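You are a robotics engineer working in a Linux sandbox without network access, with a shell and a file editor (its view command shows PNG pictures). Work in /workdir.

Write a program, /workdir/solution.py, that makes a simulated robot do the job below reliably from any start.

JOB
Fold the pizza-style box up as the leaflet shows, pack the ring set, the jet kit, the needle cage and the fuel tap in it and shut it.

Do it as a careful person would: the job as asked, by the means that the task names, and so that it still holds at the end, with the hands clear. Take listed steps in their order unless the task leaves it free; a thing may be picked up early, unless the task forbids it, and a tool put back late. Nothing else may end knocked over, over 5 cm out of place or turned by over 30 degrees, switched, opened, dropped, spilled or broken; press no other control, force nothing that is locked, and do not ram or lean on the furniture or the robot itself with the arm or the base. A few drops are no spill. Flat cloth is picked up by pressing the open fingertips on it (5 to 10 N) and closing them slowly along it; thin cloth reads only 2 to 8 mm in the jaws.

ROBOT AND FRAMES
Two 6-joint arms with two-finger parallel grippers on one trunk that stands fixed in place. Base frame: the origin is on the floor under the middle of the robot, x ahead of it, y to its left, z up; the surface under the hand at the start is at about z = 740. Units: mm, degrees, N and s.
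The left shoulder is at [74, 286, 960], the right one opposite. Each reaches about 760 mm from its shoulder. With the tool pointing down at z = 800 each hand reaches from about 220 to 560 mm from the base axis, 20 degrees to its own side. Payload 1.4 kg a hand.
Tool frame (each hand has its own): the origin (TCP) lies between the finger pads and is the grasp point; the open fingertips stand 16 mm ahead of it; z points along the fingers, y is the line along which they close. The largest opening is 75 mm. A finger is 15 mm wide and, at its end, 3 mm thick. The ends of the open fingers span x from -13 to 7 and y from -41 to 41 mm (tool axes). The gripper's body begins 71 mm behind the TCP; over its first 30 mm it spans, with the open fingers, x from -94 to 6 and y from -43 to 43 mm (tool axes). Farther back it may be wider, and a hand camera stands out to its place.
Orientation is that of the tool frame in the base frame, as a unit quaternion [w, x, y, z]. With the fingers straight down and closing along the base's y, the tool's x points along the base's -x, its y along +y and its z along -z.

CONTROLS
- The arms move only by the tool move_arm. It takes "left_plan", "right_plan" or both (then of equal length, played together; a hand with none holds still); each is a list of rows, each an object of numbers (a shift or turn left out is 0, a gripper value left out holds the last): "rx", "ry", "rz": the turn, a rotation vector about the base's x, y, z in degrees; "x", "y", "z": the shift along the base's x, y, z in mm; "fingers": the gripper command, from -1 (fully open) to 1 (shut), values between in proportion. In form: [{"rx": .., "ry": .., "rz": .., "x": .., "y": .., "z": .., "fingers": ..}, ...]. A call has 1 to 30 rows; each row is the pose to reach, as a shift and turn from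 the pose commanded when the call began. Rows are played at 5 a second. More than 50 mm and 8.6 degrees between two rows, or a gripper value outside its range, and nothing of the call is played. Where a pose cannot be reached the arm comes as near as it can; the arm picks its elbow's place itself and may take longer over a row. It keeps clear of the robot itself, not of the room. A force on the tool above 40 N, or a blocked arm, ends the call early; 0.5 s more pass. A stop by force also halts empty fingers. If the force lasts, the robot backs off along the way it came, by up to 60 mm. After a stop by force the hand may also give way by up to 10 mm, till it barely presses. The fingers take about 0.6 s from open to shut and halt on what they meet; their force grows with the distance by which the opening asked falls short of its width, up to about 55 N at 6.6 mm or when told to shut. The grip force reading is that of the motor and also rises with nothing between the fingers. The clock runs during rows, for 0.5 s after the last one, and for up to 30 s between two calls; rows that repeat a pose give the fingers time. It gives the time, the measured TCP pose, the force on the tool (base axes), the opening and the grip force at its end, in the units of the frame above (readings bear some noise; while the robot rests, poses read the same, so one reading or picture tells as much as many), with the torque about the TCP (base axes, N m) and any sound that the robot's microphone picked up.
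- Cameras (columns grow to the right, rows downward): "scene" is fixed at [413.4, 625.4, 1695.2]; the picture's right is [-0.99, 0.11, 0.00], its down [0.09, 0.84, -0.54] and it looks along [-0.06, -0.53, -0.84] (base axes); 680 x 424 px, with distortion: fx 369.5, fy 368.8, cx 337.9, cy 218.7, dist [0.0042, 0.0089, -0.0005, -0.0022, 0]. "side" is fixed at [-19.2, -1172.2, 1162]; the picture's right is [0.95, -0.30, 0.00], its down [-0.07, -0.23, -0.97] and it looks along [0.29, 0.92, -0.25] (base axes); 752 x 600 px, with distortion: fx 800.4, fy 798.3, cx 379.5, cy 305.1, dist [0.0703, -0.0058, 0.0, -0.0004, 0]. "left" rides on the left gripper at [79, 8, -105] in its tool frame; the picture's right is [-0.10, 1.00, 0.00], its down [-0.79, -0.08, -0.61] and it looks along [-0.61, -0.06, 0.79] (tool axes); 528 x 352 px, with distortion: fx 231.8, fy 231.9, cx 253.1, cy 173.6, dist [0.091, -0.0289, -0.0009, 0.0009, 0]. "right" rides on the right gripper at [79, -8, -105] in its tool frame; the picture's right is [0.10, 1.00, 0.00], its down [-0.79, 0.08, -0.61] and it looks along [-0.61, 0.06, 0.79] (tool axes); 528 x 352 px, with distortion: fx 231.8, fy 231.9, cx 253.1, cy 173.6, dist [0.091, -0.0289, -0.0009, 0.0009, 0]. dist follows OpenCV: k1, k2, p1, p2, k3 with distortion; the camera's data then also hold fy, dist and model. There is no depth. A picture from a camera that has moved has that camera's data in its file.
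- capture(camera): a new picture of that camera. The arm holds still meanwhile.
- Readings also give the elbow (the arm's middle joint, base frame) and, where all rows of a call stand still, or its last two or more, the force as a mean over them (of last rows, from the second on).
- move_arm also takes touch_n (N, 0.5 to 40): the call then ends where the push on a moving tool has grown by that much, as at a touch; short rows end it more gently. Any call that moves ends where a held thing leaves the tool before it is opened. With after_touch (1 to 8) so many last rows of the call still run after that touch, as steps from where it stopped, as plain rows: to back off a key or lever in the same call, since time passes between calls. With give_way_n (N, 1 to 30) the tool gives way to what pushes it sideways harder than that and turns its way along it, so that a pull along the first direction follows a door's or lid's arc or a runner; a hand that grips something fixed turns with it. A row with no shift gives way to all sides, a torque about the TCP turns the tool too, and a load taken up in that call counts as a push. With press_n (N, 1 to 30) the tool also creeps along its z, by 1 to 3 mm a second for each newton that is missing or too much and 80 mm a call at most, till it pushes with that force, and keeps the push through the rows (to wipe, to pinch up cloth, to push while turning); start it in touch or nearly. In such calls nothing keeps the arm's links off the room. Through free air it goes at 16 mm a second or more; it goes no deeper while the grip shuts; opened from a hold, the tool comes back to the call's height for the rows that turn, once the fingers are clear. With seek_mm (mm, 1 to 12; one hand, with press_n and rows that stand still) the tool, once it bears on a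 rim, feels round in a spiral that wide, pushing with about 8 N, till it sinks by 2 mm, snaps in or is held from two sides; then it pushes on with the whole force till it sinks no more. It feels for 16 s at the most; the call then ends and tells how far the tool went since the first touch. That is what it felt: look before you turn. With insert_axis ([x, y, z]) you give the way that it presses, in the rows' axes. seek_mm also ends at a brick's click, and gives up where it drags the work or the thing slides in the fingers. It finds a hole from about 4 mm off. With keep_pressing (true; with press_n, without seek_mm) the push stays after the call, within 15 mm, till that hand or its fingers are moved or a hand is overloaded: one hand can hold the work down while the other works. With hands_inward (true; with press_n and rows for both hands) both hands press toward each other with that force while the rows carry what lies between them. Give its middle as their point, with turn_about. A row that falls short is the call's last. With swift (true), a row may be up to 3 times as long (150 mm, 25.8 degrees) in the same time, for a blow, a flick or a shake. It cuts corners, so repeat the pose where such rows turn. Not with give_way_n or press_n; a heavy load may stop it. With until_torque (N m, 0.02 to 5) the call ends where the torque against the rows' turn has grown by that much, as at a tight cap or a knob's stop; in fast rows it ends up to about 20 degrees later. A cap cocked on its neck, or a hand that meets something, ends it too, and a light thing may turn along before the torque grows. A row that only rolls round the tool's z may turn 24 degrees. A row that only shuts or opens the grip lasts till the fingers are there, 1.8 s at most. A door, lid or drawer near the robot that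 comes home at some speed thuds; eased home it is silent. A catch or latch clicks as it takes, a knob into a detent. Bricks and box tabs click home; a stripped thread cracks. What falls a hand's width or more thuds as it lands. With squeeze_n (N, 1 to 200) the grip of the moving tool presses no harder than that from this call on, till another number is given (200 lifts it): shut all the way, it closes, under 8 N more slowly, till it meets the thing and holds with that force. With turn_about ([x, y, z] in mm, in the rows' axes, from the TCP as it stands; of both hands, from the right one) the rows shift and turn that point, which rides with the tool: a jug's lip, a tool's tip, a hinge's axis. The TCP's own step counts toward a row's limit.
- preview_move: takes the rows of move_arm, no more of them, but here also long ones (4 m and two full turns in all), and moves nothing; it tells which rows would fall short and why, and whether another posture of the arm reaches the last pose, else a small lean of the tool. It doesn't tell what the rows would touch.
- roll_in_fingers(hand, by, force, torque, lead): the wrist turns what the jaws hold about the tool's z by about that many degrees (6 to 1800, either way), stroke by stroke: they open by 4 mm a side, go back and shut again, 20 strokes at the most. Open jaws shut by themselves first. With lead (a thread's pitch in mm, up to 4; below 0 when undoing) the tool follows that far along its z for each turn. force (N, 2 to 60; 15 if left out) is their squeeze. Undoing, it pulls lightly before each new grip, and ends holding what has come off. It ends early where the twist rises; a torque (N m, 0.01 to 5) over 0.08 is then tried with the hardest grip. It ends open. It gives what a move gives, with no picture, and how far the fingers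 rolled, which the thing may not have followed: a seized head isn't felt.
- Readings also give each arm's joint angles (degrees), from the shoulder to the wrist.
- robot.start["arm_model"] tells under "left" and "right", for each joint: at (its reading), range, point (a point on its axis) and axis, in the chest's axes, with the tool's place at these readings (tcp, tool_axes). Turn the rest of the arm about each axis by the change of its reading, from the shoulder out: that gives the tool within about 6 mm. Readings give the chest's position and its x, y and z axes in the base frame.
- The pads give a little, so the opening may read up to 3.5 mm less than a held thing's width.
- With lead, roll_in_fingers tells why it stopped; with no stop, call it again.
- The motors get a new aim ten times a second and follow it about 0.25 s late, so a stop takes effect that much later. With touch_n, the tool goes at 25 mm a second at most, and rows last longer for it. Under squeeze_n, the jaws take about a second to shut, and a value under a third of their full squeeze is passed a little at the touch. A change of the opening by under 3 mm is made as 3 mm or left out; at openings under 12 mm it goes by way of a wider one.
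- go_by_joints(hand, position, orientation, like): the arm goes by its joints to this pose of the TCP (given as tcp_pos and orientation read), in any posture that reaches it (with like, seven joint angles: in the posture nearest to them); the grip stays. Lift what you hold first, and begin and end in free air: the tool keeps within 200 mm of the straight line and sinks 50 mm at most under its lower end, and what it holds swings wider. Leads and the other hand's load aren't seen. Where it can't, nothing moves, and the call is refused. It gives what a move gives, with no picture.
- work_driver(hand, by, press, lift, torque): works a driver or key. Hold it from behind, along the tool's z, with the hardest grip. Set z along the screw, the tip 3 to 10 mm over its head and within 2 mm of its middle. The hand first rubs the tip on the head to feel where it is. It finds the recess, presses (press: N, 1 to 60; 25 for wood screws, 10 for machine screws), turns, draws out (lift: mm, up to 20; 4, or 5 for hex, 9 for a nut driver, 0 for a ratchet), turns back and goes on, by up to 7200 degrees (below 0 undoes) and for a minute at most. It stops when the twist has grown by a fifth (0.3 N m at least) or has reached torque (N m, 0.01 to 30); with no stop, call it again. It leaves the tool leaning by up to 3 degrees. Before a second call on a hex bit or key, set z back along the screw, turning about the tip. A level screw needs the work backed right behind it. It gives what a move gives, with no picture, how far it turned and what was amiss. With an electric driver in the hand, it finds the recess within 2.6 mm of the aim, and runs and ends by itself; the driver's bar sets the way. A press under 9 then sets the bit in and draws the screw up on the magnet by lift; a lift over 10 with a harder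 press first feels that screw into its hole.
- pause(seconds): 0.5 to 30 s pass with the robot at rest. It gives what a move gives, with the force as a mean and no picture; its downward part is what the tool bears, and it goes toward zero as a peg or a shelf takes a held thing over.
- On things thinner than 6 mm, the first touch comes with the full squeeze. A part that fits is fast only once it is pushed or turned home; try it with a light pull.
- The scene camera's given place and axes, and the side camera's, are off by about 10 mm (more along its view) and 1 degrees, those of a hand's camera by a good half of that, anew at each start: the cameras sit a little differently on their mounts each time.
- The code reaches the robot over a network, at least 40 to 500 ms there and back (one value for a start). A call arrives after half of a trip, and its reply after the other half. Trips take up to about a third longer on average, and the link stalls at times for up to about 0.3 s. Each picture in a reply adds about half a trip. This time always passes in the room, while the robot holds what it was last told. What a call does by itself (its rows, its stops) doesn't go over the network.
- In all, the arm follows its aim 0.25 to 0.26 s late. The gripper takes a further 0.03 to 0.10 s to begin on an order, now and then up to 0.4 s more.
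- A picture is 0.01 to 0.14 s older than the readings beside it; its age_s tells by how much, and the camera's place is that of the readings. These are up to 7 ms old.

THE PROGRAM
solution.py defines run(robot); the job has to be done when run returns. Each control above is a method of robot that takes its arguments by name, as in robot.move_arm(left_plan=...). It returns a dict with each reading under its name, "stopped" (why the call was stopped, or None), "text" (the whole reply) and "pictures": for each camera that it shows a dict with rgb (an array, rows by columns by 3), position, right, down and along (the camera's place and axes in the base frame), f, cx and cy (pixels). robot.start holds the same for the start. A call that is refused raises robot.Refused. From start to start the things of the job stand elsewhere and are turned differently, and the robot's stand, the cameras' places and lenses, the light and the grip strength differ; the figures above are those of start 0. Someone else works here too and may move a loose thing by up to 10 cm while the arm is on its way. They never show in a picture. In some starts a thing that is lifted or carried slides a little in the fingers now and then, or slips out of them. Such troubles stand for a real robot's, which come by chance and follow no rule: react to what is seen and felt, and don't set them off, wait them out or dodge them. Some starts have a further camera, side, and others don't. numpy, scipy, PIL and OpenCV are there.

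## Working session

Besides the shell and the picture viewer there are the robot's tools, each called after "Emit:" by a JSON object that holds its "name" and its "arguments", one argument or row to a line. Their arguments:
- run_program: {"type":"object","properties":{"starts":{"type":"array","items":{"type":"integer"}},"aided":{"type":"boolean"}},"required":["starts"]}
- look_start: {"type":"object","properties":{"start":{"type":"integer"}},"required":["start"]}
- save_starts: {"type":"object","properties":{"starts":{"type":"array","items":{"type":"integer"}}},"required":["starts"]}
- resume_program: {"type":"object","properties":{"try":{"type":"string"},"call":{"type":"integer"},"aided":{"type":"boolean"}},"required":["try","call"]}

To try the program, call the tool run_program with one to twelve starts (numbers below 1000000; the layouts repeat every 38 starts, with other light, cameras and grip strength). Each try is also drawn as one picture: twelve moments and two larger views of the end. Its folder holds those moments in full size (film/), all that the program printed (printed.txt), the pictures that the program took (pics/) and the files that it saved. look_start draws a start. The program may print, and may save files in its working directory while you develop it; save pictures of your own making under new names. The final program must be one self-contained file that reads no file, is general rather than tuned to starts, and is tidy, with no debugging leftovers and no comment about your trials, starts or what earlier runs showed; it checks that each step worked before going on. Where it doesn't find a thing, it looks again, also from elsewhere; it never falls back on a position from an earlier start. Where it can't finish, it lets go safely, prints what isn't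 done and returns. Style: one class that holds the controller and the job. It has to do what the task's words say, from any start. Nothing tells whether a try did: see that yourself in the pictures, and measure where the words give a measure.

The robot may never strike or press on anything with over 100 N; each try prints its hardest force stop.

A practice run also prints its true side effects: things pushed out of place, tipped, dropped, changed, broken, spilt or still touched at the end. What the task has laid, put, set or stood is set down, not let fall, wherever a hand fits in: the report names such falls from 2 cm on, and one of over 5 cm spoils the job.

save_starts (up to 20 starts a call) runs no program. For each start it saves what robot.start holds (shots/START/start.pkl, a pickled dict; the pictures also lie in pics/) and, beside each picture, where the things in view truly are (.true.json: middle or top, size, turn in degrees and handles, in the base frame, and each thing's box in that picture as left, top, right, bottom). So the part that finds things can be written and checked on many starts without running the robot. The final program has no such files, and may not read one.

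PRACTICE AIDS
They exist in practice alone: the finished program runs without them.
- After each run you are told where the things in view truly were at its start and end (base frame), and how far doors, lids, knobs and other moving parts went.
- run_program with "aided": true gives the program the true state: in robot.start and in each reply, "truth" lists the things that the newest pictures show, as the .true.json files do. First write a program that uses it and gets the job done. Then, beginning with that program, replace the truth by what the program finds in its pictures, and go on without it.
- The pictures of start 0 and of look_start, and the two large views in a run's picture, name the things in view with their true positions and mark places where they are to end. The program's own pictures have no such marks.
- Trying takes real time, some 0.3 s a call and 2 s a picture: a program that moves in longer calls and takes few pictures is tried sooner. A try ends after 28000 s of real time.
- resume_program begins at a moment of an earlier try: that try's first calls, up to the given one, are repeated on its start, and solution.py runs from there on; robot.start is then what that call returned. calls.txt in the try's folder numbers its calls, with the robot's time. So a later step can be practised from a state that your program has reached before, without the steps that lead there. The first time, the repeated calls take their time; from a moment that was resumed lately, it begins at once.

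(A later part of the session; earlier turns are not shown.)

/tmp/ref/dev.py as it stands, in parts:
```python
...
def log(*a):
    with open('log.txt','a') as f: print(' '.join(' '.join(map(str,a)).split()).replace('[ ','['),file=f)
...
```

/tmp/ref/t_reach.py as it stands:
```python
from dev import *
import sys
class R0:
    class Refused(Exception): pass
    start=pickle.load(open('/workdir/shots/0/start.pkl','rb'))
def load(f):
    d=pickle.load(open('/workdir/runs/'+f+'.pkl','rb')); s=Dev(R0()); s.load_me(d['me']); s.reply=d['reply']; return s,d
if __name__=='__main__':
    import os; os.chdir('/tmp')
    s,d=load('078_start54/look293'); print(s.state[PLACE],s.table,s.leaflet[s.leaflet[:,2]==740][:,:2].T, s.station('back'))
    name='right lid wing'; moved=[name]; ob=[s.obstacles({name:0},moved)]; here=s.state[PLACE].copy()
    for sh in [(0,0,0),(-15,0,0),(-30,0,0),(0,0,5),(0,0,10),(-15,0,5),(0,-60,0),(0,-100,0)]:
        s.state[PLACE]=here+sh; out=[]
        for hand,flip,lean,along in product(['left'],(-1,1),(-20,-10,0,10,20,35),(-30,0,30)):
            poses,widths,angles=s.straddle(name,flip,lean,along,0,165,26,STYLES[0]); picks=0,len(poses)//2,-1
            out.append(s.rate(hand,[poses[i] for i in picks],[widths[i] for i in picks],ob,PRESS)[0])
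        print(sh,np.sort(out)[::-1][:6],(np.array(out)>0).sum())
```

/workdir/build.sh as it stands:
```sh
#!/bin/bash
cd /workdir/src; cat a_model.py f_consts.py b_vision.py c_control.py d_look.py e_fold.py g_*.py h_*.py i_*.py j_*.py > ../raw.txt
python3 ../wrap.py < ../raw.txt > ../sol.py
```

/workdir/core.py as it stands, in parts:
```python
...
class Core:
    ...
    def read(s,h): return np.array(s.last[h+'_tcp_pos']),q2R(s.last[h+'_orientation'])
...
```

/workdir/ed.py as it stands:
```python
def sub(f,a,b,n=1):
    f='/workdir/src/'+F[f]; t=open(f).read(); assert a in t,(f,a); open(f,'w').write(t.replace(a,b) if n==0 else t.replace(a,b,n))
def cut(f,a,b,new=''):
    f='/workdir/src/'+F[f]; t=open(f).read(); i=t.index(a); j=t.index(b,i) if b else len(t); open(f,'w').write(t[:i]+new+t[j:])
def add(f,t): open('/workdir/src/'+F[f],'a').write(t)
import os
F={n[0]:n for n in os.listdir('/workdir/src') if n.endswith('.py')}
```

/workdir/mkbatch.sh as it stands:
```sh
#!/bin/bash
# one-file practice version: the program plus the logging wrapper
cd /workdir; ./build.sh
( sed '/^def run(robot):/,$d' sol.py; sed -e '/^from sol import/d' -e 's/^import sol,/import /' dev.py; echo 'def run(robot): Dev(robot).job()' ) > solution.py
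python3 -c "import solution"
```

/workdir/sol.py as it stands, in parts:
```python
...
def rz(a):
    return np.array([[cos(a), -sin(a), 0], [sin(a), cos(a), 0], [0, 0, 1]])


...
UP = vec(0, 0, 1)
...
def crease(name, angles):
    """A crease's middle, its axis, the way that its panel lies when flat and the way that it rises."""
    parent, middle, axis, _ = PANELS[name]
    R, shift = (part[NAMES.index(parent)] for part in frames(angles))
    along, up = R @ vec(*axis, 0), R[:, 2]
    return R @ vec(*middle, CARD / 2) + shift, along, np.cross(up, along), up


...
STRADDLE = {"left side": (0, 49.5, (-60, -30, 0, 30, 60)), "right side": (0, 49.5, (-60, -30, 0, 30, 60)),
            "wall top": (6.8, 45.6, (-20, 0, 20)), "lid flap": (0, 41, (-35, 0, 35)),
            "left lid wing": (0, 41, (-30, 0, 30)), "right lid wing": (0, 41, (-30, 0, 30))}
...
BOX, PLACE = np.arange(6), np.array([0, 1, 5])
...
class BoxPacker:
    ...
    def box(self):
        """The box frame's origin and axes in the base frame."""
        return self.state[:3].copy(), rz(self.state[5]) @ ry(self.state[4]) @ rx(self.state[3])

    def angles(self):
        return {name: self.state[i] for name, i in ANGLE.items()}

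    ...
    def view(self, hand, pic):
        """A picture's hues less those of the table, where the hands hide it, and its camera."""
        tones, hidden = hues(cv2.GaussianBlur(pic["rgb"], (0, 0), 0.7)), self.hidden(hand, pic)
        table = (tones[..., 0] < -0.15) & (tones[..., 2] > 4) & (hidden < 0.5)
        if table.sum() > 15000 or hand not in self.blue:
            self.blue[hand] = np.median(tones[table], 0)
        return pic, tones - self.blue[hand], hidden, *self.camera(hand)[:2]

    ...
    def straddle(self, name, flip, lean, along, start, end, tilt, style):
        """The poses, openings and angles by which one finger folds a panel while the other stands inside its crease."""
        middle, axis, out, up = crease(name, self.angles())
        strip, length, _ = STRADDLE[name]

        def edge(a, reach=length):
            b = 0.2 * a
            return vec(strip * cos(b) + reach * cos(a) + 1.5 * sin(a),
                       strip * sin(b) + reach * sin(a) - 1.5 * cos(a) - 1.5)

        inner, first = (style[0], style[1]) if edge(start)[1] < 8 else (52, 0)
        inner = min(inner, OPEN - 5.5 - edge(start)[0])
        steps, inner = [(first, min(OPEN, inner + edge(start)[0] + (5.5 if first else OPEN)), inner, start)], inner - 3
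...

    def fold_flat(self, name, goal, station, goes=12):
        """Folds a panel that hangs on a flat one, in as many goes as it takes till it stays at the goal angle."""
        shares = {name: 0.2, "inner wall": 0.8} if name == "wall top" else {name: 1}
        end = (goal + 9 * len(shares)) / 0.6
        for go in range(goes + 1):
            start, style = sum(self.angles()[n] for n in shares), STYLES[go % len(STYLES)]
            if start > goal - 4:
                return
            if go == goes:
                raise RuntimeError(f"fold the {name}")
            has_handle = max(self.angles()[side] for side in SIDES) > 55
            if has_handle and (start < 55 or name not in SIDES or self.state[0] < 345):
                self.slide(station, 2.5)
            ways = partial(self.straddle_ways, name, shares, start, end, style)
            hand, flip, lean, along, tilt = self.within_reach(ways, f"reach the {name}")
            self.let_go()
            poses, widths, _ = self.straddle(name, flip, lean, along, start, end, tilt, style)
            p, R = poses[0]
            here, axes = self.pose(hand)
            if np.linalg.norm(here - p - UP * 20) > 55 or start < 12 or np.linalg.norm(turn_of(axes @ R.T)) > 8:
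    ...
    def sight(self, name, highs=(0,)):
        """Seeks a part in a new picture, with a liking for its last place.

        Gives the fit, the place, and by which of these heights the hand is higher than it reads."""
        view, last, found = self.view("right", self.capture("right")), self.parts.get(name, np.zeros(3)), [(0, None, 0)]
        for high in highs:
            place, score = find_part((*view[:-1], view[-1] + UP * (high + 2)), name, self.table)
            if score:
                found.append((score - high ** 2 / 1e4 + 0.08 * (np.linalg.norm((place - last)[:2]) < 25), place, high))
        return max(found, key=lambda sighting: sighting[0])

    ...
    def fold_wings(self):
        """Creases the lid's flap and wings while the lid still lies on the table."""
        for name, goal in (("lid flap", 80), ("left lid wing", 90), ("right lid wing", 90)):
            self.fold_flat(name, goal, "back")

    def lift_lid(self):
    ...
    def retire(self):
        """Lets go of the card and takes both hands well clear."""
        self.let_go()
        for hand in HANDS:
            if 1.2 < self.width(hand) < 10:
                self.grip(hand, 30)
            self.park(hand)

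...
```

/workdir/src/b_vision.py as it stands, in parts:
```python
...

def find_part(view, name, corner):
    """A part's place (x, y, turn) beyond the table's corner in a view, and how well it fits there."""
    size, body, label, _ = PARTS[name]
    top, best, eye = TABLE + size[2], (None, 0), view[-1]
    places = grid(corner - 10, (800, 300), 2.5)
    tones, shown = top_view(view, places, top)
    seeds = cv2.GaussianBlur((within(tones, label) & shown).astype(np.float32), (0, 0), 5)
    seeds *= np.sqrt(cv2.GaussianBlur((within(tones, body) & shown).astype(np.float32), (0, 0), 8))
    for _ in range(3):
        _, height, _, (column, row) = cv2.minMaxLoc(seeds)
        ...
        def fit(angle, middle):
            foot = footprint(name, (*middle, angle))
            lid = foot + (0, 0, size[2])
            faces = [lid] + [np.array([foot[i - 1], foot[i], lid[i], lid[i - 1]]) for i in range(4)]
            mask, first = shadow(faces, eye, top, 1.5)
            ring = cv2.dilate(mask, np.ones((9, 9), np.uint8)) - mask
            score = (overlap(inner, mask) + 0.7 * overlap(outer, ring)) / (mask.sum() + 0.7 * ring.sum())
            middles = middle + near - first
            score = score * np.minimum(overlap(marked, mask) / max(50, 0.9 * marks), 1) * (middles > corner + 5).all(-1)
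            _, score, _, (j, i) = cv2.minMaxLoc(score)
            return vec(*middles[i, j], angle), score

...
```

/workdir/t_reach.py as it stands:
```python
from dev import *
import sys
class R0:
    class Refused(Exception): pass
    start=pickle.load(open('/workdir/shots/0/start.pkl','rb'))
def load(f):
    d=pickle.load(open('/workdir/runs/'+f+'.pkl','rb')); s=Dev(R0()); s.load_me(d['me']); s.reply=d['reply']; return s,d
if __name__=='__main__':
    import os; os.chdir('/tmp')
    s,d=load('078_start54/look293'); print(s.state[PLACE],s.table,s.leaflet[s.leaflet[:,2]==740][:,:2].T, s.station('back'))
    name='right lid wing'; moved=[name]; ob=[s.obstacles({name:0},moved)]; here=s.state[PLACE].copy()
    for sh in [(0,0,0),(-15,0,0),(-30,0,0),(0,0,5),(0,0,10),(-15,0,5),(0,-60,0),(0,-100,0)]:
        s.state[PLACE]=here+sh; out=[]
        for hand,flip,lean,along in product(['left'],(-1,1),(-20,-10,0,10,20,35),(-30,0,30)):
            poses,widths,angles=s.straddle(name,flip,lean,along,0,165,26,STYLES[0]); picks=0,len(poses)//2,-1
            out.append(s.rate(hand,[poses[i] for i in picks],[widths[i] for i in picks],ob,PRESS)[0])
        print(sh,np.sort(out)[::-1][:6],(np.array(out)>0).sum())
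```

```bash
cd /workdir; grep -n "find_part" src/*.py | cut -c1-220; python3 - <<'E'
from ed import *
sub('b','''def find_part(view, name, corner):
    """A part's place (x, y, turn) beyond the table's corner in a view, and how well it fits there."""''','''def find_part(view, name, corner, box=None):
    """A part's place (x, y, turn) in a view, and how well it fits there.

    It is sought beyond the table's corner and, given the folded box's place, not across its walls."""''')
sub('b','''            _, score, _, (j, i) = cv2.minMaxLoc(score)
''','''            if box is not None:
                score *= abs(abs((middles - box[:2]) @ rz(box[2])[:2, :2]).max(-1) - 85) > 17
            _, score, _, (j, i) = cv2.minMaxLoc(score)
''')
sub('i','''            place, score = find_part((*view[:-1], view[-1] + UP * (high + 2)), name, self.table)
''','''            raised = *view[:-1], view[-1] + UP * (high + 2)
            place, score = find_part(raised, name, self.table, self.state[PLACE] if self.locked else None)
''')
sub('e','''    def fold_flat(self, name, goal, station, goes=12):
        """Folds a panel that hangs on a flat one, in as many goes as it takes till it stays at the goal angle."""''','''    def fold_flat(self, name, goal, station, wish=0, goes=12):
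        """Folds a panel that hangs on a flat one, in as many goes as it takes till it stays at the goal angle.

        If it then stays under the wished angle, it gets one go more."""''')
sub('e','''            if start > goal - 4:
                return
            if go == goes:
''','''            if start > goal - 4:
                if start > wish or go == goes:
                    return
                wish = 0
            if go == goes:
''')
sub('j','''        """Creases the lid's flap and wings while the lid still lies on the table."""
        for name, goal in (("lid flap", 80), ("left lid wing", 90), ("right lid wing", 90)):
            self.fold_flat(name, goal, "back")
''','''        """Creases the lid's flap and wings while the lid still lies on the table; a wing that stands out jams."""
        for name, goal, wish in (("lid flap", 80, 0), ("left lid wing", 90, 88), ("right lid wing", 90, 92)):
            self.fold_flat(name, goal, "back", wish)
''')
E
grep -n "fold_flat(" src/*.py | cut -c1-160; ./build.sh; OMP_NUM_THREADS=1 python3 t_lab.py new2; python3 - <<'E'
import pickle,numpy as np
A,B=(pickle.load(open(f'/tmp/lab_{k}.pkl','rb')) for k in('new','new2'))
for a,b in zip(A,B):
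    if abs(a[2]-b[2])>.005 or abs(a[4]-b[4]).max()>1: print(a[0],a[1][:4],round(a[2],2),a[4].round(),'->',round(b[2],2),b[4].round())
E
```

```text
src/b_vision.py:189:def find_part(view, name, corner):
src/d_look.py:278:                sightings = {name: max((find_part(view, name, self.table) for view in views), key=lambda s: s[1]) for name in PARTS}
src/i_parts.py:18:            place, score = find_part((*view[:-1], view[-1] + UP * (high + 2)), name, self.table)
src/e_fold.py:295:    def fold_flat(self, name, goal, station, wish=0, goes=12):
src/g_front.py:56:                    self.fold_flat("wall top", 28, "front")
src/j_job.py:8:            self.fold_flat(sides[0], 76, "front")
src/j_job.py:11:            self.fold_flat(sides[0], 76, "front")
src/j_job.py:13:            self.fold_flat(side, 76, "front")
src/j_job.py:28:            self.fold_flat(name, goal, "back", wish)
ring set table 83 score [0.47, 0.79, 0.89, 0.95, 1.02] err [ 5.   7.6 10.2 13.3]
ring set box 23 score [0.78, 0.79, 0.83, 0.85, 0.89] err [4.9 6.4 7.2 7.7]
jet kit table 85 score [0.49, 0.69, 0.79, 0.82, 0.89] err [ 6.5  9.8 13.9 20.6]
jet kit box 23 score [0.64, 0.72, 0.79, 0.8, 0.83] err [3.  3.7 4.6 5. ]
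needle cage table 79 score [0.6, 0.81, 0.94, 0.98, 1.02] err [ 4.6  7.3 10.8 17. ]
needle cage box 62 score [0.0, 0.0, 0.0, 0.53, 0.62] err [  9.7 140.  140.  409.3]
fuel tap table 73 score [0.55, 0.66, 0.81, 0.87, 0.98] err [ 6.1  8.8 11.9 14.5]
fuel tap box 22 score [0.7, 0.73, 0.76, 0.78, 0.83] err [5.3 7.  8.  8.3]
089_start334/look392 need 0.5 [33.  3.] -> 0.55 [-5.  3.]
089_start334/look408 need 0.53 [39.  2.] -> 0.58 [13.  3.]
089_start334/look410 need 0.59 [46. 20.] -> 0.55 [27. -2.]
089_start334/look416 need 0.6 [30. -4.] -> 0.59 [27. -0.]
089_start334/look432 need 0.61 [40. -6.] -> 0.49 [6. 3.]
089_start334/look434 need 0.68 [46. 22.] -> 0.62 [26.  0.]
089_start334/look436 need 0.37 [-27.  22.] -> 0.36 [-26.  16.]
089_start334/look452 need 0.52 [39. -8.] -> 0.49 [-3.  2.]
089_start334/look454 need 0.65 [46. 22.] -> 0.54 [22.  2.]
```

```bash
cd /workdir; for f in $(grep -l "ease_off.*RW=6[456]\b" runs/0{77,78,79,84,85,86,89}_start*/log.txt); do grep -B7 -m1 "ease_off.*RW=6[456]\b" $f | grep -q "RW=8[2-4]" && { echo $f; grep -B7 -A1 -m1 "ease_off.*RW=6[456]\b" $f | cut -c1-170; }; done | head -48
```

```text
runs/079_start73/log.txt
337 710s fold_flat l:[75 239 16] e[-6 2 -4] a[0 1 1] F[4 -3 19] w65/3 D38 | RW=46
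338 714s fold_flat l:[43 240 22] e[0 1 0] a[0 0 0] F[-1 0 3] w7/11 D0 | 377 75 3 RW=158 ['stopped in row 14 (left hand): the arm was blocked; the commanded pose is now th
339 718s ease_off l:[58 235 61] e[-9 -2 -11] a[0 3 0] F[-7 0 2] w75/0 D3 | RW=84
340 look l 0.58 d [3. -1. -2.] boxerr [-8. 8. 1.] |
GO right lid wing style (52, -2.4, 4, (0.2, 0.3, 0.4)) lean 0 from 40 to 81
choose reach the right lid wing 27 20.2 left -1 0 0 40
341 725s fold_flat l:[21 240 14] e[-14 2 -10] a[0 3 2] F[-1 -3 19] w17/0 D95 |
342 729s ease_off l:[68 237 77] e[1 0 1] a[0 -1 0] F[-7 -1 0] w75/0 D4 | RW=66
343 look l 0.53 d [-1. -1. 1.] boxerr [-4. 8. 1.] |
runs/079_start74/log.txt
299 642s fold_flat l:[73 234 14] e[-9 -4 -6] a[-1 2 1] F[3 0 17] w65/2 D46 | 373 74 -1
300 646s fold_flat l:[27 233 9] e[-22 -4 -18] a[-2 4 1] F[-2 0 28] w12/0 D137 | RW=159
301 650s ease_off l:[67 234 71] e[0 -4 -1] a[0 0 0] F[-7 -1 0] w75/0 D4 | RW=82
302 look l 0.48 d [12. -1. -1.] boxerr [-15. 8. 1.] |
GO right lid wing style (52, -2.4, 4, (0.2, 0.3, 0.4)) lean 0 from 38 to 82
choose reach the right lid wing 27 20.2 left -1 0 0 40
303 658s fold_flat l:[18 236 13] e[-17 -1 -10] a[-2 4 2] F[0 -2 21] w16/0 D104 |
304 662s ease_off l:[68 236 75] e[1 -2 -1] a[0 0 0] F[-6 0 1] w74/0 D3 | 372 72 -1 RW=64
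305 look l 0.52 d [2. 0. 2.] boxerr [-14. 9. 2.] |
runs/086_start216/log.txt
326 748s fold_flat l:[78 236 14] e[-3 -1 -5] a[0 0 0] F[5 0 18] w65/1 D49 | RW=47
327 752s fold_flat l:[48 237 25] e[0 -1 1] a[0 0 0] F[-3 -1 6] w5/14 D0 | 387 75 -6 RW=145 ['stopped in row 14 (left hand): the arm was blocked; the commanded pose is now
328 757s ease_off l:[57 238 57] e[-10 1 -15] a[0 3 0] F[-8 1 1] w75/0 D3 | RW=83
329 look l 0.55 d [1. -1. 1.] boxerr [-5. 12. 1.] |
GO right lid wing 80
choose reach the right lid wing 27 20.3 left -1 0 0 40
330 766s fold_flat l:[20 237 10] e[-14 0 -14] a[0 4 1] F[-3 0 24] w17/0 D118 | RW=84
331 770s ease_off l:[69 236 75] e[2 -1 -1] a[0 0 0] F[-8 -1 1] w75/0 D4 | RW=65
332 look l 0.51 d [-3. -1. -1.] boxerr [-3. 13. 1.] |
runs/086_start230/log.txt
307 763s fold_flat l:[78 203 17] e[-4 -4 -3] a[0 0 0] F[5 0 17] w65/3 D54 | RW=44
308 767s fold_flat l:[46 206 24] e[0 1 1] a[0 0 0] F[-2 0 5] w7/12 D0 | 415 102 -2 RW=155 ['stopped in row 14 (left hand): the arm was blocked; the commanded pose is now 
309 772s ease_off l:[56 208 57] e[-11 0 -15] a[0 3 0] F[-10 -2 0] w75/0 D4 | RW=82
310 look l 0.49 d [0. -5. 0.] boxerr [-15. -0. 0.] RW~72(82) |
GO right lid wing 72
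choose reach the right lid wing 27 20.3 left -1 0 0 40
311 781s fold_flat l:[19 239 11] e[-15 2 -12] a[1 4 1] F[-3 1 24] w17/0 D121 | RW=84
312 785s ease_off l:[68 236 76] e[1 -1 0] a[0 0 0] F[-8 -1 1] w75/0 D5 | 416 102 0 RW=65
313 look l 0.63 d [-6. -1. -1.] boxerr [-12. 1. -1.] |
```

```bash
cd /workdir; python3 - <<'E'
from ed import *
sub('e','''        middle, axis, out, up = crease(name, self.angles())
        strip, length, _ = STRADDLE[name]
''','''        middle, axis, out, up = crease(name, self.angles())
        (strip, length, _), start = STRADDLE[name], min(start, 86)
''')
E
./build.sh; OMP_NUM_THREADS=1 timeout 570 python3 sim.py 0 15 16 29 2>&1 | cut -c1-170; grep -c "reach the right lid wing" /tmp/d0/log.txt; python3 - <<'E'
import glob,re
for r in sorted(glob.glob('/workdir/runs/089_start*')):
    L=open(r+'/log.txt').read(); seg=L[L.find('MARK pack_parts'):]
    print(r[-3:],seg.count('tuck_flap')//6,[m for m in re.findall(r'look r (\S+)',seg)][-3:],re.findall(r'END.*',L), re.findall(r'MARK retire.*',L)[0][-38:], L.count('set_down r')//3, L.count('LOST'))
E
```

```text
0 26s MARK retire [380. 10. -8.] 647 ['END ok'] !!=[]
15 27s MARK retire [420. 3.8 -8. ] 705 ['END ok'] !!=[]
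16 28s MARK retire [350. 14.6 -8. ] 666 ['END ok'] !!=[]
29 28s MARK retire [380. 10. -8.] 659 ['END ok'] !!=[]
3
304 1 ['0.63', '0.69'] ['END ok'] 0 IW=90 BW=87 LID=92 LW=89 RW=89 FL=87 8 1
307 1 ['0.62', '0.72'] ['END ok'] 9 IW=90 BW=87 LID=92 LW=89 RW=94 FL=88 8 0
331 0 ['0.75', '0.76', '0.69'] ['END FAIL shut'] 5 IW=94 BW=44 LID=20 LW=90 RW=76 FL=76 9 2
332 1 ['0.64', '0.78'] ['END ok'] 0 IW=89 BW=88 LID=94 LW=88 RW=88 FL=86 7 0
333 1 ['0.68', '0.73'] ['END ok'] 0 IW=89 BW=88 LID=93 LW=89 RW=88 FL=87 7 0
334 0 [] ['END FAIL pack_parts'] 90 IW=90 BW=32 LID=3 LW=87 RW=88 FL=66 8 0
335 1 ['0.65', '0.74'] ['END ok'] 8 IW=91 BW=88 LID=94 LW=88 RW=88 FL=86 8 1
336 1 ['0.65', '0.74'] ['END ok'] 0 IW=89 BW=90 LID=92 LW=88 RW=88 FL=88 8 0
337 1 ['0.63', '0.81'] ['END ok'] 0 IW=90 BW=87 LID=92 LW=91 RW=88 FL=88 8 0
338 1 ['0.63', '0.75'] ['END ok'] 8 IW=91 BW=87 LID=91 LW=88 RW=90 FL=88 8 0
339 1 ['0.66', '0.78'] ['END ok'] 0 IW=90 BW=90 LID=92 LW=88 RW=90 FL=88 8 0
340 1 ['0.56', '0.75'] ['END ok'] 8 IW=91 BW=90 LID=92 LW=88 RW=88 FL=88 7 0
```

```bash
cd /workdir; ./mkbatch.sh; cp sol.py ref_sol.py
```

```text
(no output)
```

Emit:
{"name": "run_program", "arguments": {
  "starts": [331,334,305,306,308,309,310,311,312,313,324,341],
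  "aided": true
}}

```text
start 331: the program ran to its end; ended at 943 s after 416 calls; force stops 2, the hardest at 40 N; side effects: none; picture: runs/090_start331/film.png
truly, at the start (base frame, mm): pizza-style box middle [443.0, 231.0, 741.0], turned 21.0 degrees; ring set middle [357.0, -229.0, 749.0], turned -23.0 degrees; pizza-style box inside top [442.0, 233.0, 743.0], turned 21.0 degrees; jet kit middle [413.0, -109.0, 750.0], turned -15.0 degrees; needle cage middle [390.0, -30.0, 750.0], turned -164.0 degrees; fuel tap middle [527.0, -161.0, 750.0], turned -135.0 degrees; pizza-style box left side middle [339.0, 190.0, 741.0], turned to 0.0 degrees (shut 90.0, open 0.0); pizza-style box left front ear middle [382.0, 81.0, 741.0], turned to -0.0 degrees (shut 90.0, open 0.0); pizza-style box left back ear middle [297.0, 298.0, 741.0], turned to 0.0 degrees (shut 90.0, open 0.0); pizza-style box front wall middle [485.0, 123.0, 741.0], turned to -0.0 degrees (shut 90.0, open 0.0); pizza-style box inner wall middle [505.0, 71.0, 741.0], turned to 0.0 degrees (shut 90.0, open 0.0); pizza-style box wall top middle [495.0, 97.0, 741.0], turned to -0.0 degrees (shut 90.0, open 0.0); pizza-style box back wall middle [400.0, 339.0, 741.0], turned to -0.0 degrees (shut 90.0, open 0.0); pizza-style box left lid wing middle [264.0, 409.0, 741.0], turned to 0.0 degrees (shut 90.0, open 0.0); pizza-style box right side middle [546.0, 271.0, 741.0], turned to 0.0 degrees (shut 90.0, open 0.0); pizza-style box right front ear middle [589.0, 162.0, 741.0], turned to -0.0 degrees (shut 90.0, open 0.0)
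truly, at the end (base frame, mm): pizza-style box middle [371.0, 6.0, 741.0], turned -9.0 degrees; pizza-style box inside top [371.0, 8.0, 743.0], turned -9.0 degrees; jet kit middle [332.0, -21.0, 753.0], turned 79.0 degrees; needle cage middle [413.0, 49.0, 753.0], turned -100.0 degrees; fuel tap middle [401.0, -17.0, 753.0], turned -99.0 degrees; pizza-style box left back ear middle [327.0, 103.0, 766.0], turned to 89.4 degrees (shut 90.0, open 0.0); pizza-style box back wall middle [386.0, 97.0, 766.0], turned to 87.4 degrees (shut 90.0, open 0.0); pizza-style box wall top middle [356.0, -81.0, 791.0], turned to 90.1 degrees (shut 90.0, open 0.0); pizza-style box front wall middle [356.0, -85.0, 766.0], turned to 89.4 degrees (shut 90.0, open 0.0); pizza-style box right back ear middle [443.0, 84.0, 766.0], turned to 89.4 degrees (shut 90.0, open 0.0); pizza-style box left front ear middle [299.0, -72.0, 766.0], turned to 89.6 degrees (shut 90.0, open 0.0); pizza-style box inner wall middle [357.0, -78.0, 766.0], turned to 89.0 degrees (shut 90.0, open 0.0); pizza-style box lid flap middle [357.0, -73.0, 771.0], turned to 87.2 degrees (shut 90.0, open 0.0); pizza-style box right front ear middle [413.0, -91.0, 766.0], turned to 89.6 degrees (shut 90.0, open 0.0); pizza-style box left lid wing middle [291.0, 23.0, 772.0], turned to 93.5 degrees (shut 90.0, open 0.0); pizza-style box left side middle [285.0, 20.0, 766.0], turned to 89.6 degrees (shut 90.0, open 0.0)
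truly, parts that move: pizza-style box left side turns from 90 (shut) to 0 (open) degrees: 0 at the start, 0 to 138 on the way, 89.6 at the end; pizza-style box left front ear turns from 90 (shut) to 0 (open) degrees: -0 at the start, -6.7 to 142.8 on the way, 89.6 at the end; pizza-style box left back ear turns from 90 (shut) to 0 (open) degrees: 0 at the start, -6.7 to 166.9 on the way, 89.4 at the end; pizza-style box front wall turns from 90 (shut) to 0 (open) degrees: -0 at the start, -0.2 to 94.8 on the way, 89.4 at the end; pizza-style box inner wall turns from 90 (shut) to 0 (open) degrees: 0 at the start, -0.3 to 123.6 on the way, 89 at the end; pizza-style box wall top turns from 90 (shut) to 0 (open) degrees: -0 at the start, -0 to 91.8 on the way, 90.1 at the end; pizza-style box back wall turns from 90 (shut) to 0 (open) degrees: -0 at the start, -0.8 to 90.6 on the way, 87.4 at the end; pizza-style box left lid wing turns from 90 (shut) to 0 (open) degrees: 0 at the start, 0 to 167.8 on the way, 93.5 at the end

start 334: the program ran to its end; ended at 1021 s after 452 calls; force stops 1, the hardest at 40 N; side effects: none; picture: runs/090_start334/film.png
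truly, at the start (base frame, mm): pizza-style box middle [430.0, 302.0, 741.0], turned -38.0 degrees; ring set middle [414.0, -66.0, 749.0], turned 65.0 degrees; pizza-style box inside top [431.0, 303.0, 743.0], turned -38.0 degrees; jet kit middle [441.0, -192.0, 750.0], turned -136.0 degrees; needle cage middle [506.0, -18.0, 750.0], turned 1.0 degrees; fuel tap middle [252.0, -172.0, 750.0], turned -22.0 degrees; pizza-style box inner wall middle [326.0, 166.0, 741.0], turned to 0.0 degrees (shut 90.0, open 0.0); pizza-style box wall top middle [343.0, 188.0, 741.0], turned to -0.0 degrees (shut 90.0, open 0.0); pizza-style box front wall middle [360.0, 210.0, 741.0], turned to -0.0 degrees (shut 90.0, open 0.0); pizza-style box left front ear middle [271.0, 277.0, 741.0], turned to -0.0 degrees (shut 90.0, open 0.0); pizza-style box right front ear middle [447.0, 141.0, 741.0], turned to -0.0 degrees (shut 90.0, open 0.0); pizza-style box left side middle [342.0, 370.0, 741.0], turned to 0.0 degrees (shut 90.0, open 0.0); pizza-style box right side middle [519.0, 234.0, 741.0], turned to 0.0 degrees (shut 90.0, open 0.0); pizza-style box back wall middle [501.0, 394.0, 741.0], turned to -0.0 degrees (shut 90.0, open 0.0); pizza-style box left back ear middle [413.0, 461.0, 741.0], turned to 0.0 degrees (shut 90.0, open 0.0); pizza-style box right back ear middle [589.0, 326.0, 741.0], turned to 0.0 degrees (shut 90.0, open 0.0)
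truly, at the end (base frame, mm): pizza-style box middle [376.0, 1.0, 741.0], turned -8.0 degrees; ring set middle [354.0, 50.0, 752.0], turned 82.0 degrees; pizza-style box inside top [376.0, 3.0, 743.0], turned -8.0 degrees; jet kit middle [338.0, -20.0, 753.0], turned -98.0 degrees; needle cage middle [420.0, 43.0, 753.0], turned 81.0 degrees; fuel tap middle [406.0, -25.0, 753.0], turned -98.0 degrees; pizza-style box left back ear middle [330.0, 97.0, 766.0], turned to 89.4 degrees (shut 90.0, open 0.0); pizza-style box back wall middle [389.0, 93.0, 766.0], turned to 87.4 degrees (shut 90.0, open 0.0); pizza-style box wall top middle [364.0, -87.0, 791.0], turned to 89.6 degrees (shut 90.0, open 0.0); pizza-style box front wall middle [363.0, -90.0, 766.0], turned to 89.4 degrees (shut 90.0, open 0.0); pizza-style box left front ear middle [307.0, -79.0, 766.0], turned to 89.6 degrees (shut 90.0, open 0.0); pizza-style box inner wall middle [364.0, -83.0, 766.0], turned to 89.5 degrees (shut 90.0, open 0.0); pizza-style box lid flap middle [365.0, -78.0, 771.0], turned to 87.1 degrees (shut 90.0, open 0.0); pizza-style box right back ear middle [447.0, 81.0, 766.0], turned to 89.4 degrees (shut 90.0, open 0.0); pizza-style box right front ear middle [421.0, -94.0, 766.0], turned to 89.6 degrees (shut 90.0, open 0.0); pizza-style box left lid wing middle [295.0, 16.0, 771.0], turned to 90.0 degrees (shut 90.0, open 0.0)
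truly, parts that move: pizza-style box inner wall turns from 90 (shut) to 0 (open) degrees: 0 at the start, -0.4 to 123.4 on the way, 89.5 at the end; pizza-style box wall top turns from 90 (shut) to 0 (open) degrees: -0 at the start, -0.5 to 92.5 on the way, 89.6 at the end; pizza-style box front wall turns from 90 (shut) to 0 (open) degrees: -0 at the start, -0.2 to 90.7 on the way, 89.4 at the end; pizza-style box left front ear turns from 90 (shut) to 0 (open) degrees: -0 at the start, -1.2 to 142.4 on the way, 89.6 at the end; pizza-style box right front ear turns from 90 (shut) to 0 (open) degrees: -0 at the start, -1.7 to 142.5 on the way, 89.6 at the end; pizza-style box left side turns from 90 (shut) to 0 (open) degrees: 0 at the start, 0 to 133.6 on the way, 89.2 at the end; pizza-style box right side turns from 90 (shut) to 0 (open) degrees: 0 at the start, 0 to 132.4 on the way, 89.5 at the end; pizza-style box back wall turns from 90 (shut) to 0 (open) degrees: -0 at the start, -0.9 to 90.5 on the way, 87.4 at the end

start 305: the program ran to its end; ended at 1092 s after 426 calls; force stops 2, the hardest at 40 N; side effects: none; picture: runs/090_start305/film.png
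truly, at the start (base frame, mm): pizza-style box middle [498.0, 191.0, 741.0], turned 9.0 degrees; ring set middle [649.0, -201.0, 749.0], turned -97.0 degrees; pizza-style box inside top [498.0, 193.0, 743.0], turned 9.0 degrees; jet kit middle [582.0, -59.0, 750.0], turned -147.0 degrees; needle cage middle [517.0, -203.0, 750.0], turned -4.0 degrees; fuel tap middle [492.0, -397.0, 750.0], turned -176.0 degrees; pizza-style box left front ear middle [407.0, 57.0, 741.0], turned to -0.0 degrees (shut 90.0, open 0.0); pizza-style box left side middle [388.0, 173.0, 741.0], turned to 0.0 degrees (shut 90.0, open 0.0); pizza-style box left back ear middle [370.0, 287.0, 741.0], turned to 0.0 degrees (shut 90.0, open 0.0); pizza-style box inner wall middle [526.0, 21.0, 741.0], turned to 0.0 degrees (shut 90.0, open 0.0); pizza-style box front wall middle [517.0, 76.0, 741.0], turned to -0.0 degrees (shut 90.0, open 0.0); pizza-style box wall top middle [521.0, 49.0, 741.0], turned to -0.0 degrees (shut 90.0, open 0.0); pizza-style box back wall middle [480.0, 306.0, 741.0], turned to -0.0 degrees (shut 90.0, open 0.0); pizza-style box left lid wing middle [361.0, 402.0, 741.0], turned to 0.0 degrees (shut 90.0, open 0.0)
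truly, at the end (base frame, mm): pizza-style box middle [382.0, 17.0, 741.0], turned -5.0 degrees; ring set middle [358.0, 66.0, 752.0], turned -5.0 degrees; pizza-style box inside top [382.0, 19.0, 743.0], turned -5.0 degrees; jet kit middle [347.0, -2.0, 753.0], turned -94.0 degrees; needle cage middle [423.0, 60.0, 753.0], turned 85.0 degrees; fuel tap middle [414.0, -10.0, 753.0], turned -95.0 degrees; pizza-style box left back ear middle [331.0, 110.0, 766.0], turned to 89.4 degrees (shut 90.0, open 0.0); pizza-style box back wall middle [390.0, 109.0, 766.0], turned to 87.4 degrees (shut 90.0, open 0.0); pizza-style box wall top middle [374.0, -71.0, 791.0], turned to 89.6 degrees (shut 90.0, open 0.0); pizza-style box front wall middle [374.0, -75.0, 766.0], turned to 89.4 degrees (shut 90.0, open 0.0); pizza-style box left front ear middle [317.0, -66.0, 766.0], turned to 89.6 degrees (shut 90.0, open 0.0); pizza-style box inner wall middle [375.0, -67.0, 766.0], turned to 89.6 degrees (shut 90.0, open 0.0); pizza-style box lid flap middle [375.0, -63.0, 771.0], turned to 87.4 degrees (shut 90.0, open 0.0); pizza-style box right front ear middle [431.0, -76.0, 766.0], turned to 89.6 degrees (shut 90.0, open 0.0); pizza-style box right back ear middle [449.0, 100.0, 766.0], turned to 89.4 degrees (shut 90.0, open 0.0); pizza-style box left lid wing middle [301.0, 28.0, 772.0], turned to 91.5 degrees (shut 90.0, open 0.0)
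truly, parts that move: pizza-style box left front ear turns from 90 (shut) to 0 (open) degrees: -0 at the start, -2.1 to 142.6 on the way, 89.6 at the end; pizza-style box left side turns from 90 (shut) to 0 (open) degrees: 0 at the start, 0 to 135.5 on the way, 89.6 at the end; pizza-style box left back ear turns from 90 (shut) to 0 (open) degrees: 0 at the start, -2.1 to 165.3 on the way, 89.4 at the end; pizza-style box inner wall turns from 90 (shut) to 0 (open) degrees: 0 at the start, -0.1 to 125.3 on the way, 89.6 at the end; pizza-style box front wall turns from 90 (shut) to 0 (open) degrees: -0 at the start, -0.5 to 90.6 on the way, 89.4 at the end; pizza-style box wall top turns from 90 (shut) to 0 (open) degrees: -0 at the start, -0.1 to 91 on the way, 89.6 at the end; pizza-style box back wall turns from 90 (shut) to 0 (open) degrees: -0 at the start, -1.8 to 90.5 on the way, 87.4 at the end; pizza-style box left lid wing turns from 90 (shut) to 0 (open) degrees: 0 at the start, 0 to 165.1 on the way, 91.5 at the end

start 306: the program ran to its end; ended at 947 s after 430 calls; force stops 1, the hardest at 40 N; side effects: none; picture: runs/090_start306/film.png
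truly, at the start (base frame, mm): pizza-style box middle [451.0, 95.0, 741.0], turned -21.0 degrees; ring set middle [455.0, -300.0, 749.0], turned -6.0 degrees; pizza-style box inside top [451.0, 97.0, 743.0], turned -21.0 degrees; jet kit middle [373.0, -216.0, 750.0], turned -78.0 degrees; needle cage middle [653.0, -106.0, 750.0], turned -114.0 degrees; fuel tap middle [577.0, -380.0, 750.0], turned -29.0 degrees; pizza-style box left front ear middle [305.0, 26.0, 741.0], turned to -0.0 degrees (shut 90.0, open 0.0); pizza-style box left side middle [347.0, 135.0, 741.0], turned to 0.0 degrees (shut 90.0, open 0.0); pizza-style box front wall middle [408.0, -13.0, 741.0], turned to -0.0 degrees (shut 90.0, open 0.0); pizza-style box wall top middle [398.0, -39.0, 741.0], turned to -0.0 degrees (shut 90.0, open 0.0); pizza-style box inner wall middle [388.0, -65.0, 741.0], turned to 0.0 degrees (shut 90.0, open 0.0); pizza-style box left back ear middle [389.0, 243.0, 741.0], turned to 0.0 degrees (shut 90.0, open 0.0); pizza-style box right front ear middle [511.0, -55.0, 741.0], turned to -0.0 degrees (shut 90.0, open 0.0); pizza-style box back wall middle [493.0, 203.0, 741.0], turned to -0.0 degrees (shut 90.0, open 0.0); pizza-style box right side middle [554.0, 55.0, 741.0], turned to 0.0 degrees (shut 90.0, open 0.0); pizza-style box right back ear middle [596.0, 162.0, 741.0], turned to 0.0 degrees (shut 90.0, open 0.0)
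truly, at the end (base frame, mm): pizza-style box middle [390.0, 10.0, 741.0], turned -6.0 degrees; ring set middle [368.0, 60.0, 752.0], turned 83.0 degrees; pizza-style box inside top [390.0, 12.0, 743.0], turned -6.0 degrees; jet kit middle [355.0, -8.0, 753.0], turned 83.0 degrees; needle cage middle [435.0, 58.0, 753.0], turned -97.0 degrees; fuel tap middle [427.0, -13.0, 753.0], turned 84.0 degrees; pizza-style box left back ear middle [341.0, 105.0, 766.0], turned to 89.4 degrees (shut 90.0, open 0.0); pizza-style box wall top middle [380.0, -78.0, 791.0], turned to 89.9 degrees (shut 90.0, open 0.0); pizza-style box back wall middle [400.0, 102.0, 766.0], turned to 87.3 degrees (shut 90.0, open 0.0); pizza-style box front wall middle [380.0, -81.0, 766.0], turned to 89.4 degrees (shut 90.0, open 0.0); pizza-style box left front ear middle [323.0, -72.0, 766.0], turned to 89.6 degrees (shut 90.0, open 0.0); pizza-style box inner wall middle [381.0, -74.0, 766.0], turned to 89.3 degrees (shut 90.0, open 0.0); pizza-style box lid flap middle [381.0, -70.0, 774.0], turned to 87.8 degrees (shut 90.0, open 0.0); pizza-style box right front ear middle [438.0, -84.0, 766.0], turned to 89.6 degrees (shut 90.0, open 0.0); pizza-style box right back ear middle [458.0, 92.0, 766.0], turned to 89.4 degrees (shut 90.0, open 0.0); pizza-style box left lid wing middle [308.0, 23.0, 773.0], turned to 87.9 degrees (shut 90.0, open 0.0)
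truly, parts that move: pizza-style box left front ear turns from 90 (shut) to 0 (open) degrees: -0 at the start, -1 to 142.4 on the way, 89.6 at the end; pizza-style box left side turns from 90 (shut) to 0 (open) degrees: 0 at the start, 0 to 134.8 on the way, 89.2 at the end; pizza-style box front wall turns from 90 (shut) to 0 (open) degrees: -0 at the start, -0.2 to 92.2 on the way, 89.4 at the end; pizza-style box wall top turns from 90 (shut) to 0 (open) degrees: -0 at the start, -0.2 to 91.5 on the way, 89.9 at the end; pizza-style box inner wall turns from 90 (shut) to 0 (open) degrees: 0 at the start, -0.1 to 125.1 on the way, 89.3 at the end; pizza-style box left back ear turns from 90 (shut) to 0 (open) degrees: 0 at the start, -1 to 165.7 on the way, 89.4 at the end; pizza-style box right front ear turns from 90 (shut) to 0 (open) degrees: -0 at the start, -13.5 to 142.2 on the way, 89.6 at the end; pizza-style box back wall turns from 90 (shut) to 0 (open) degrees: -0 at the start, -1.3 to 90.6 on the way, 87.3 at the end

start 308: the program ran to its end; ended at 963 s after 387 calls; force stops 1, the hardest at 40 N; side effects: none; picture: runs/090_start308/film.png
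truly, at the start (base frame, mm): pizza-style box middle [392.0, 143.0, 741.0], turned 14.0 degrees; ring set middle [315.0, -281.0, 749.0], turned 124.0 degrees; pizza-style box inside top [392.0, 144.0, 743.0], turned 14.0 degrees; jet kit middle [278.0, -382.0, 750.0], turned 86.0 degrees; needle cage middle [257.0, -86.0, 750.0], turned 60.0 degrees; fuel tap middle [525.0, -219.0, 750.0], turned -157.0 degrees; pizza-style box left front ear middle [312.0, 2.0, 741.0], turned to -0.0 degrees (shut 90.0, open 0.0); pizza-style box left side middle [284.0, 116.0, 741.0], turned to 0.0 degrees (shut 90.0, open 0.0); pizza-style box front wall middle [420.0, 30.0, 741.0], turned to -0.0 degrees (shut 90.0, open 0.0); pizza-style box wall top middle [426.0, 3.0, 741.0], turned to -0.0 degrees (shut 90.0, open 0.0); pizza-style box inner wall middle [433.0, -24.0, 741.0], turned to 0.0 degrees (shut 90.0, open 0.0); pizza-style box left back ear middle [257.0, 229.0, 741.0], turned to 0.0 degrees (shut 90.0, open 0.0); pizza-style box back wall middle [365.0, 256.0, 741.0], turned to -0.0 degrees (shut 90.0, open 0.0); pizza-style box right front ear middle [528.0, 55.0, 741.0], turned to -0.0 degrees (shut 90.0, open 0.0); pizza-style box right side middle [500.0, 169.0, 741.0], turned to 0.0 degrees (shut 90.0, open 0.0); pizza-style box left lid wing middle [239.0, 343.0, 741.0], turned to 0.0 degrees (shut 90.0, open 0.0)
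truly, at the end (base frame, mm): pizza-style box middle [384.0, 7.0, 741.0], turned -7.0 degrees; pizza-style box inside top [385.0, 9.0, 743.0], turned -7.0 degrees; needle cage middle [430.0, 52.0, 753.0], turned 83.0 degrees; fuel tap middle [419.0, -18.0, 753.0], turned -97.0 degrees; pizza-style box left back ear middle [336.0, 102.0, 766.0], turned to 89.4 degrees (shut 90.0, open 0.0); pizza-style box back wall middle [395.0, 99.0, 766.0], turned to 87.3 degrees (shut 90.0, open 0.0); pizza-style box wall top middle [374.0, -81.0, 791.0], turned to 90.5 degrees (shut 90.0, open 0.0); pizza-style box front wall middle [374.0, -84.0, 766.0], turned to 89.4 degrees (shut 90.0, open 0.0); pizza-style box left front ear middle [317.0, -74.0, 766.0], turned to 89.6 degrees (shut 90.0, open 0.0); pizza-style box inner wall middle [375.0, -77.0, 766.0], turned to 88.7 degrees (shut 90.0, open 0.0); pizza-style box lid flap middle [375.0, -72.0, 773.0], turned to 87.8 degrees (shut 90.0, open 0.0); pizza-style box right back ear middle [453.0, 88.0, 766.0], turned to 89.4 degrees (shut 90.0, open 0.0); pizza-style box right front ear middle [431.0, -87.0, 766.0], turned to 89.6 degrees (shut 90.0, open 0.0); pizza-style box left lid wing middle [303.0, 20.0, 773.0], turned to 90.2 degrees (shut 90.0, open 0.0); pizza-style box lid middle [385.0, 14.0, 792.0], turned to 91.7 degrees (shut 90.0, open 0.0); pizza-style box left side middle [298.0, 17.0, 766.0], turned to 89.6 degrees (shut 90.0, open 0.0)
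truly, parts that move: pizza-style box left front ear turns from 90 (shut) to 0 (open) degrees: -0 at the start, -1.3 to 142.4 on the way, 89.6 at the end; pizza-style box left side turns from 90 (shut) to 0 (open) degrees: 0 at the start, 0 to 133.5 on the way, 89.6 at the end; pizza-style box front wall turns from 90 (shut) to 0 (open) degrees: -0 at the start, -0.2 to 90.7 on the way, 89.4 at the end; pizza-style box wall top turns from 90 (shut) to 0 (open) degrees: -0 at the start, -0.1 to 92.4 on the way, 90.5 at the end; pizza-style box inner wall turns from 90 (shut) to 0 (open) degrees: 0 at the start, -0.3 to 124.7 on the way, 88.7 at the end; pizza-style box left back ear turns from 90 (shut) to 0 (open) degrees: 0 at the start, -1.3 to 166.3 on the way, 89.4 at the end; pizza-style box back wall turns from 90 (shut) to 0 (open) degrees: -0 at the start, -1.6 to 90.6 on the way, 87.3 at the end; pizza-style box right front ear turns from 90 (shut) to 0 (open) degrees: -0 at the start, -4.2 to 143.1 on the way, 89.6 at the end

start 309: the program ran to its end; ended at 886 s after 412 calls; force stops 0; side effects: none; picture: runs/090_start309/film.png
truly, at the start (base frame, mm): pizza-style box middle [305.0, 200.0, 741.0], turned -12.0 degrees; ring set middle [261.0, -111.0, 749.0], turned 111.0 degrees; pizza-style box inside top [305.0, 202.0, 743.0], turned -12.0 degrees; jet kit middle [442.0, -54.0, 750.0], turned 36.0 degrees; needle cage middle [375.0, -289.0, 750.0], turned 151.0 degrees; fuel tap middle [399.0, -158.0, 750.0], turned -6.0 degrees; pizza-style box front wall middle [281.0, 86.0, 741.0], turned to -0.0 degrees (shut 90.0, open 0.0); pizza-style box wall top middle [275.0, 59.0, 741.0], turned to -0.0 degrees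 (shut 90.0, open 0.0); pizza-style box right front ear middle [389.0, 62.0, 741.0], turned to -0.0 degrees (shut 90.0, open 0.0); pizza-style box inner wall middle [270.0, 32.0, 741.0], turned to 0.0 degrees (shut 90.0, open 0.0); pizza-style box right side middle [413.0, 177.0, 741.0], turned to 0.0 degrees (shut 90.0, open 0.0); pizza-style box left front ear middle [172.0, 108.0, 741.0], turned to -0.0 degrees (shut 90.0, open 0.0); pizza-style box left side middle [196.0, 223.0, 741.0], turned to 0.0 degrees (shut 90.0, open 0.0); pizza-style box back wall middle [328.0, 314.0, 741.0], turned to -0.0 degrees (shut 90.0, open 0.0); pizza-style box right back ear middle [437.0, 291.0, 741.0], turned to 0.0 degrees (shut 90.0, open 0.0); pizza-style box left back ear middle [220.0, 336.0, 741.0], turned to 0.0 degrees (shut 90.0, open 0.0)
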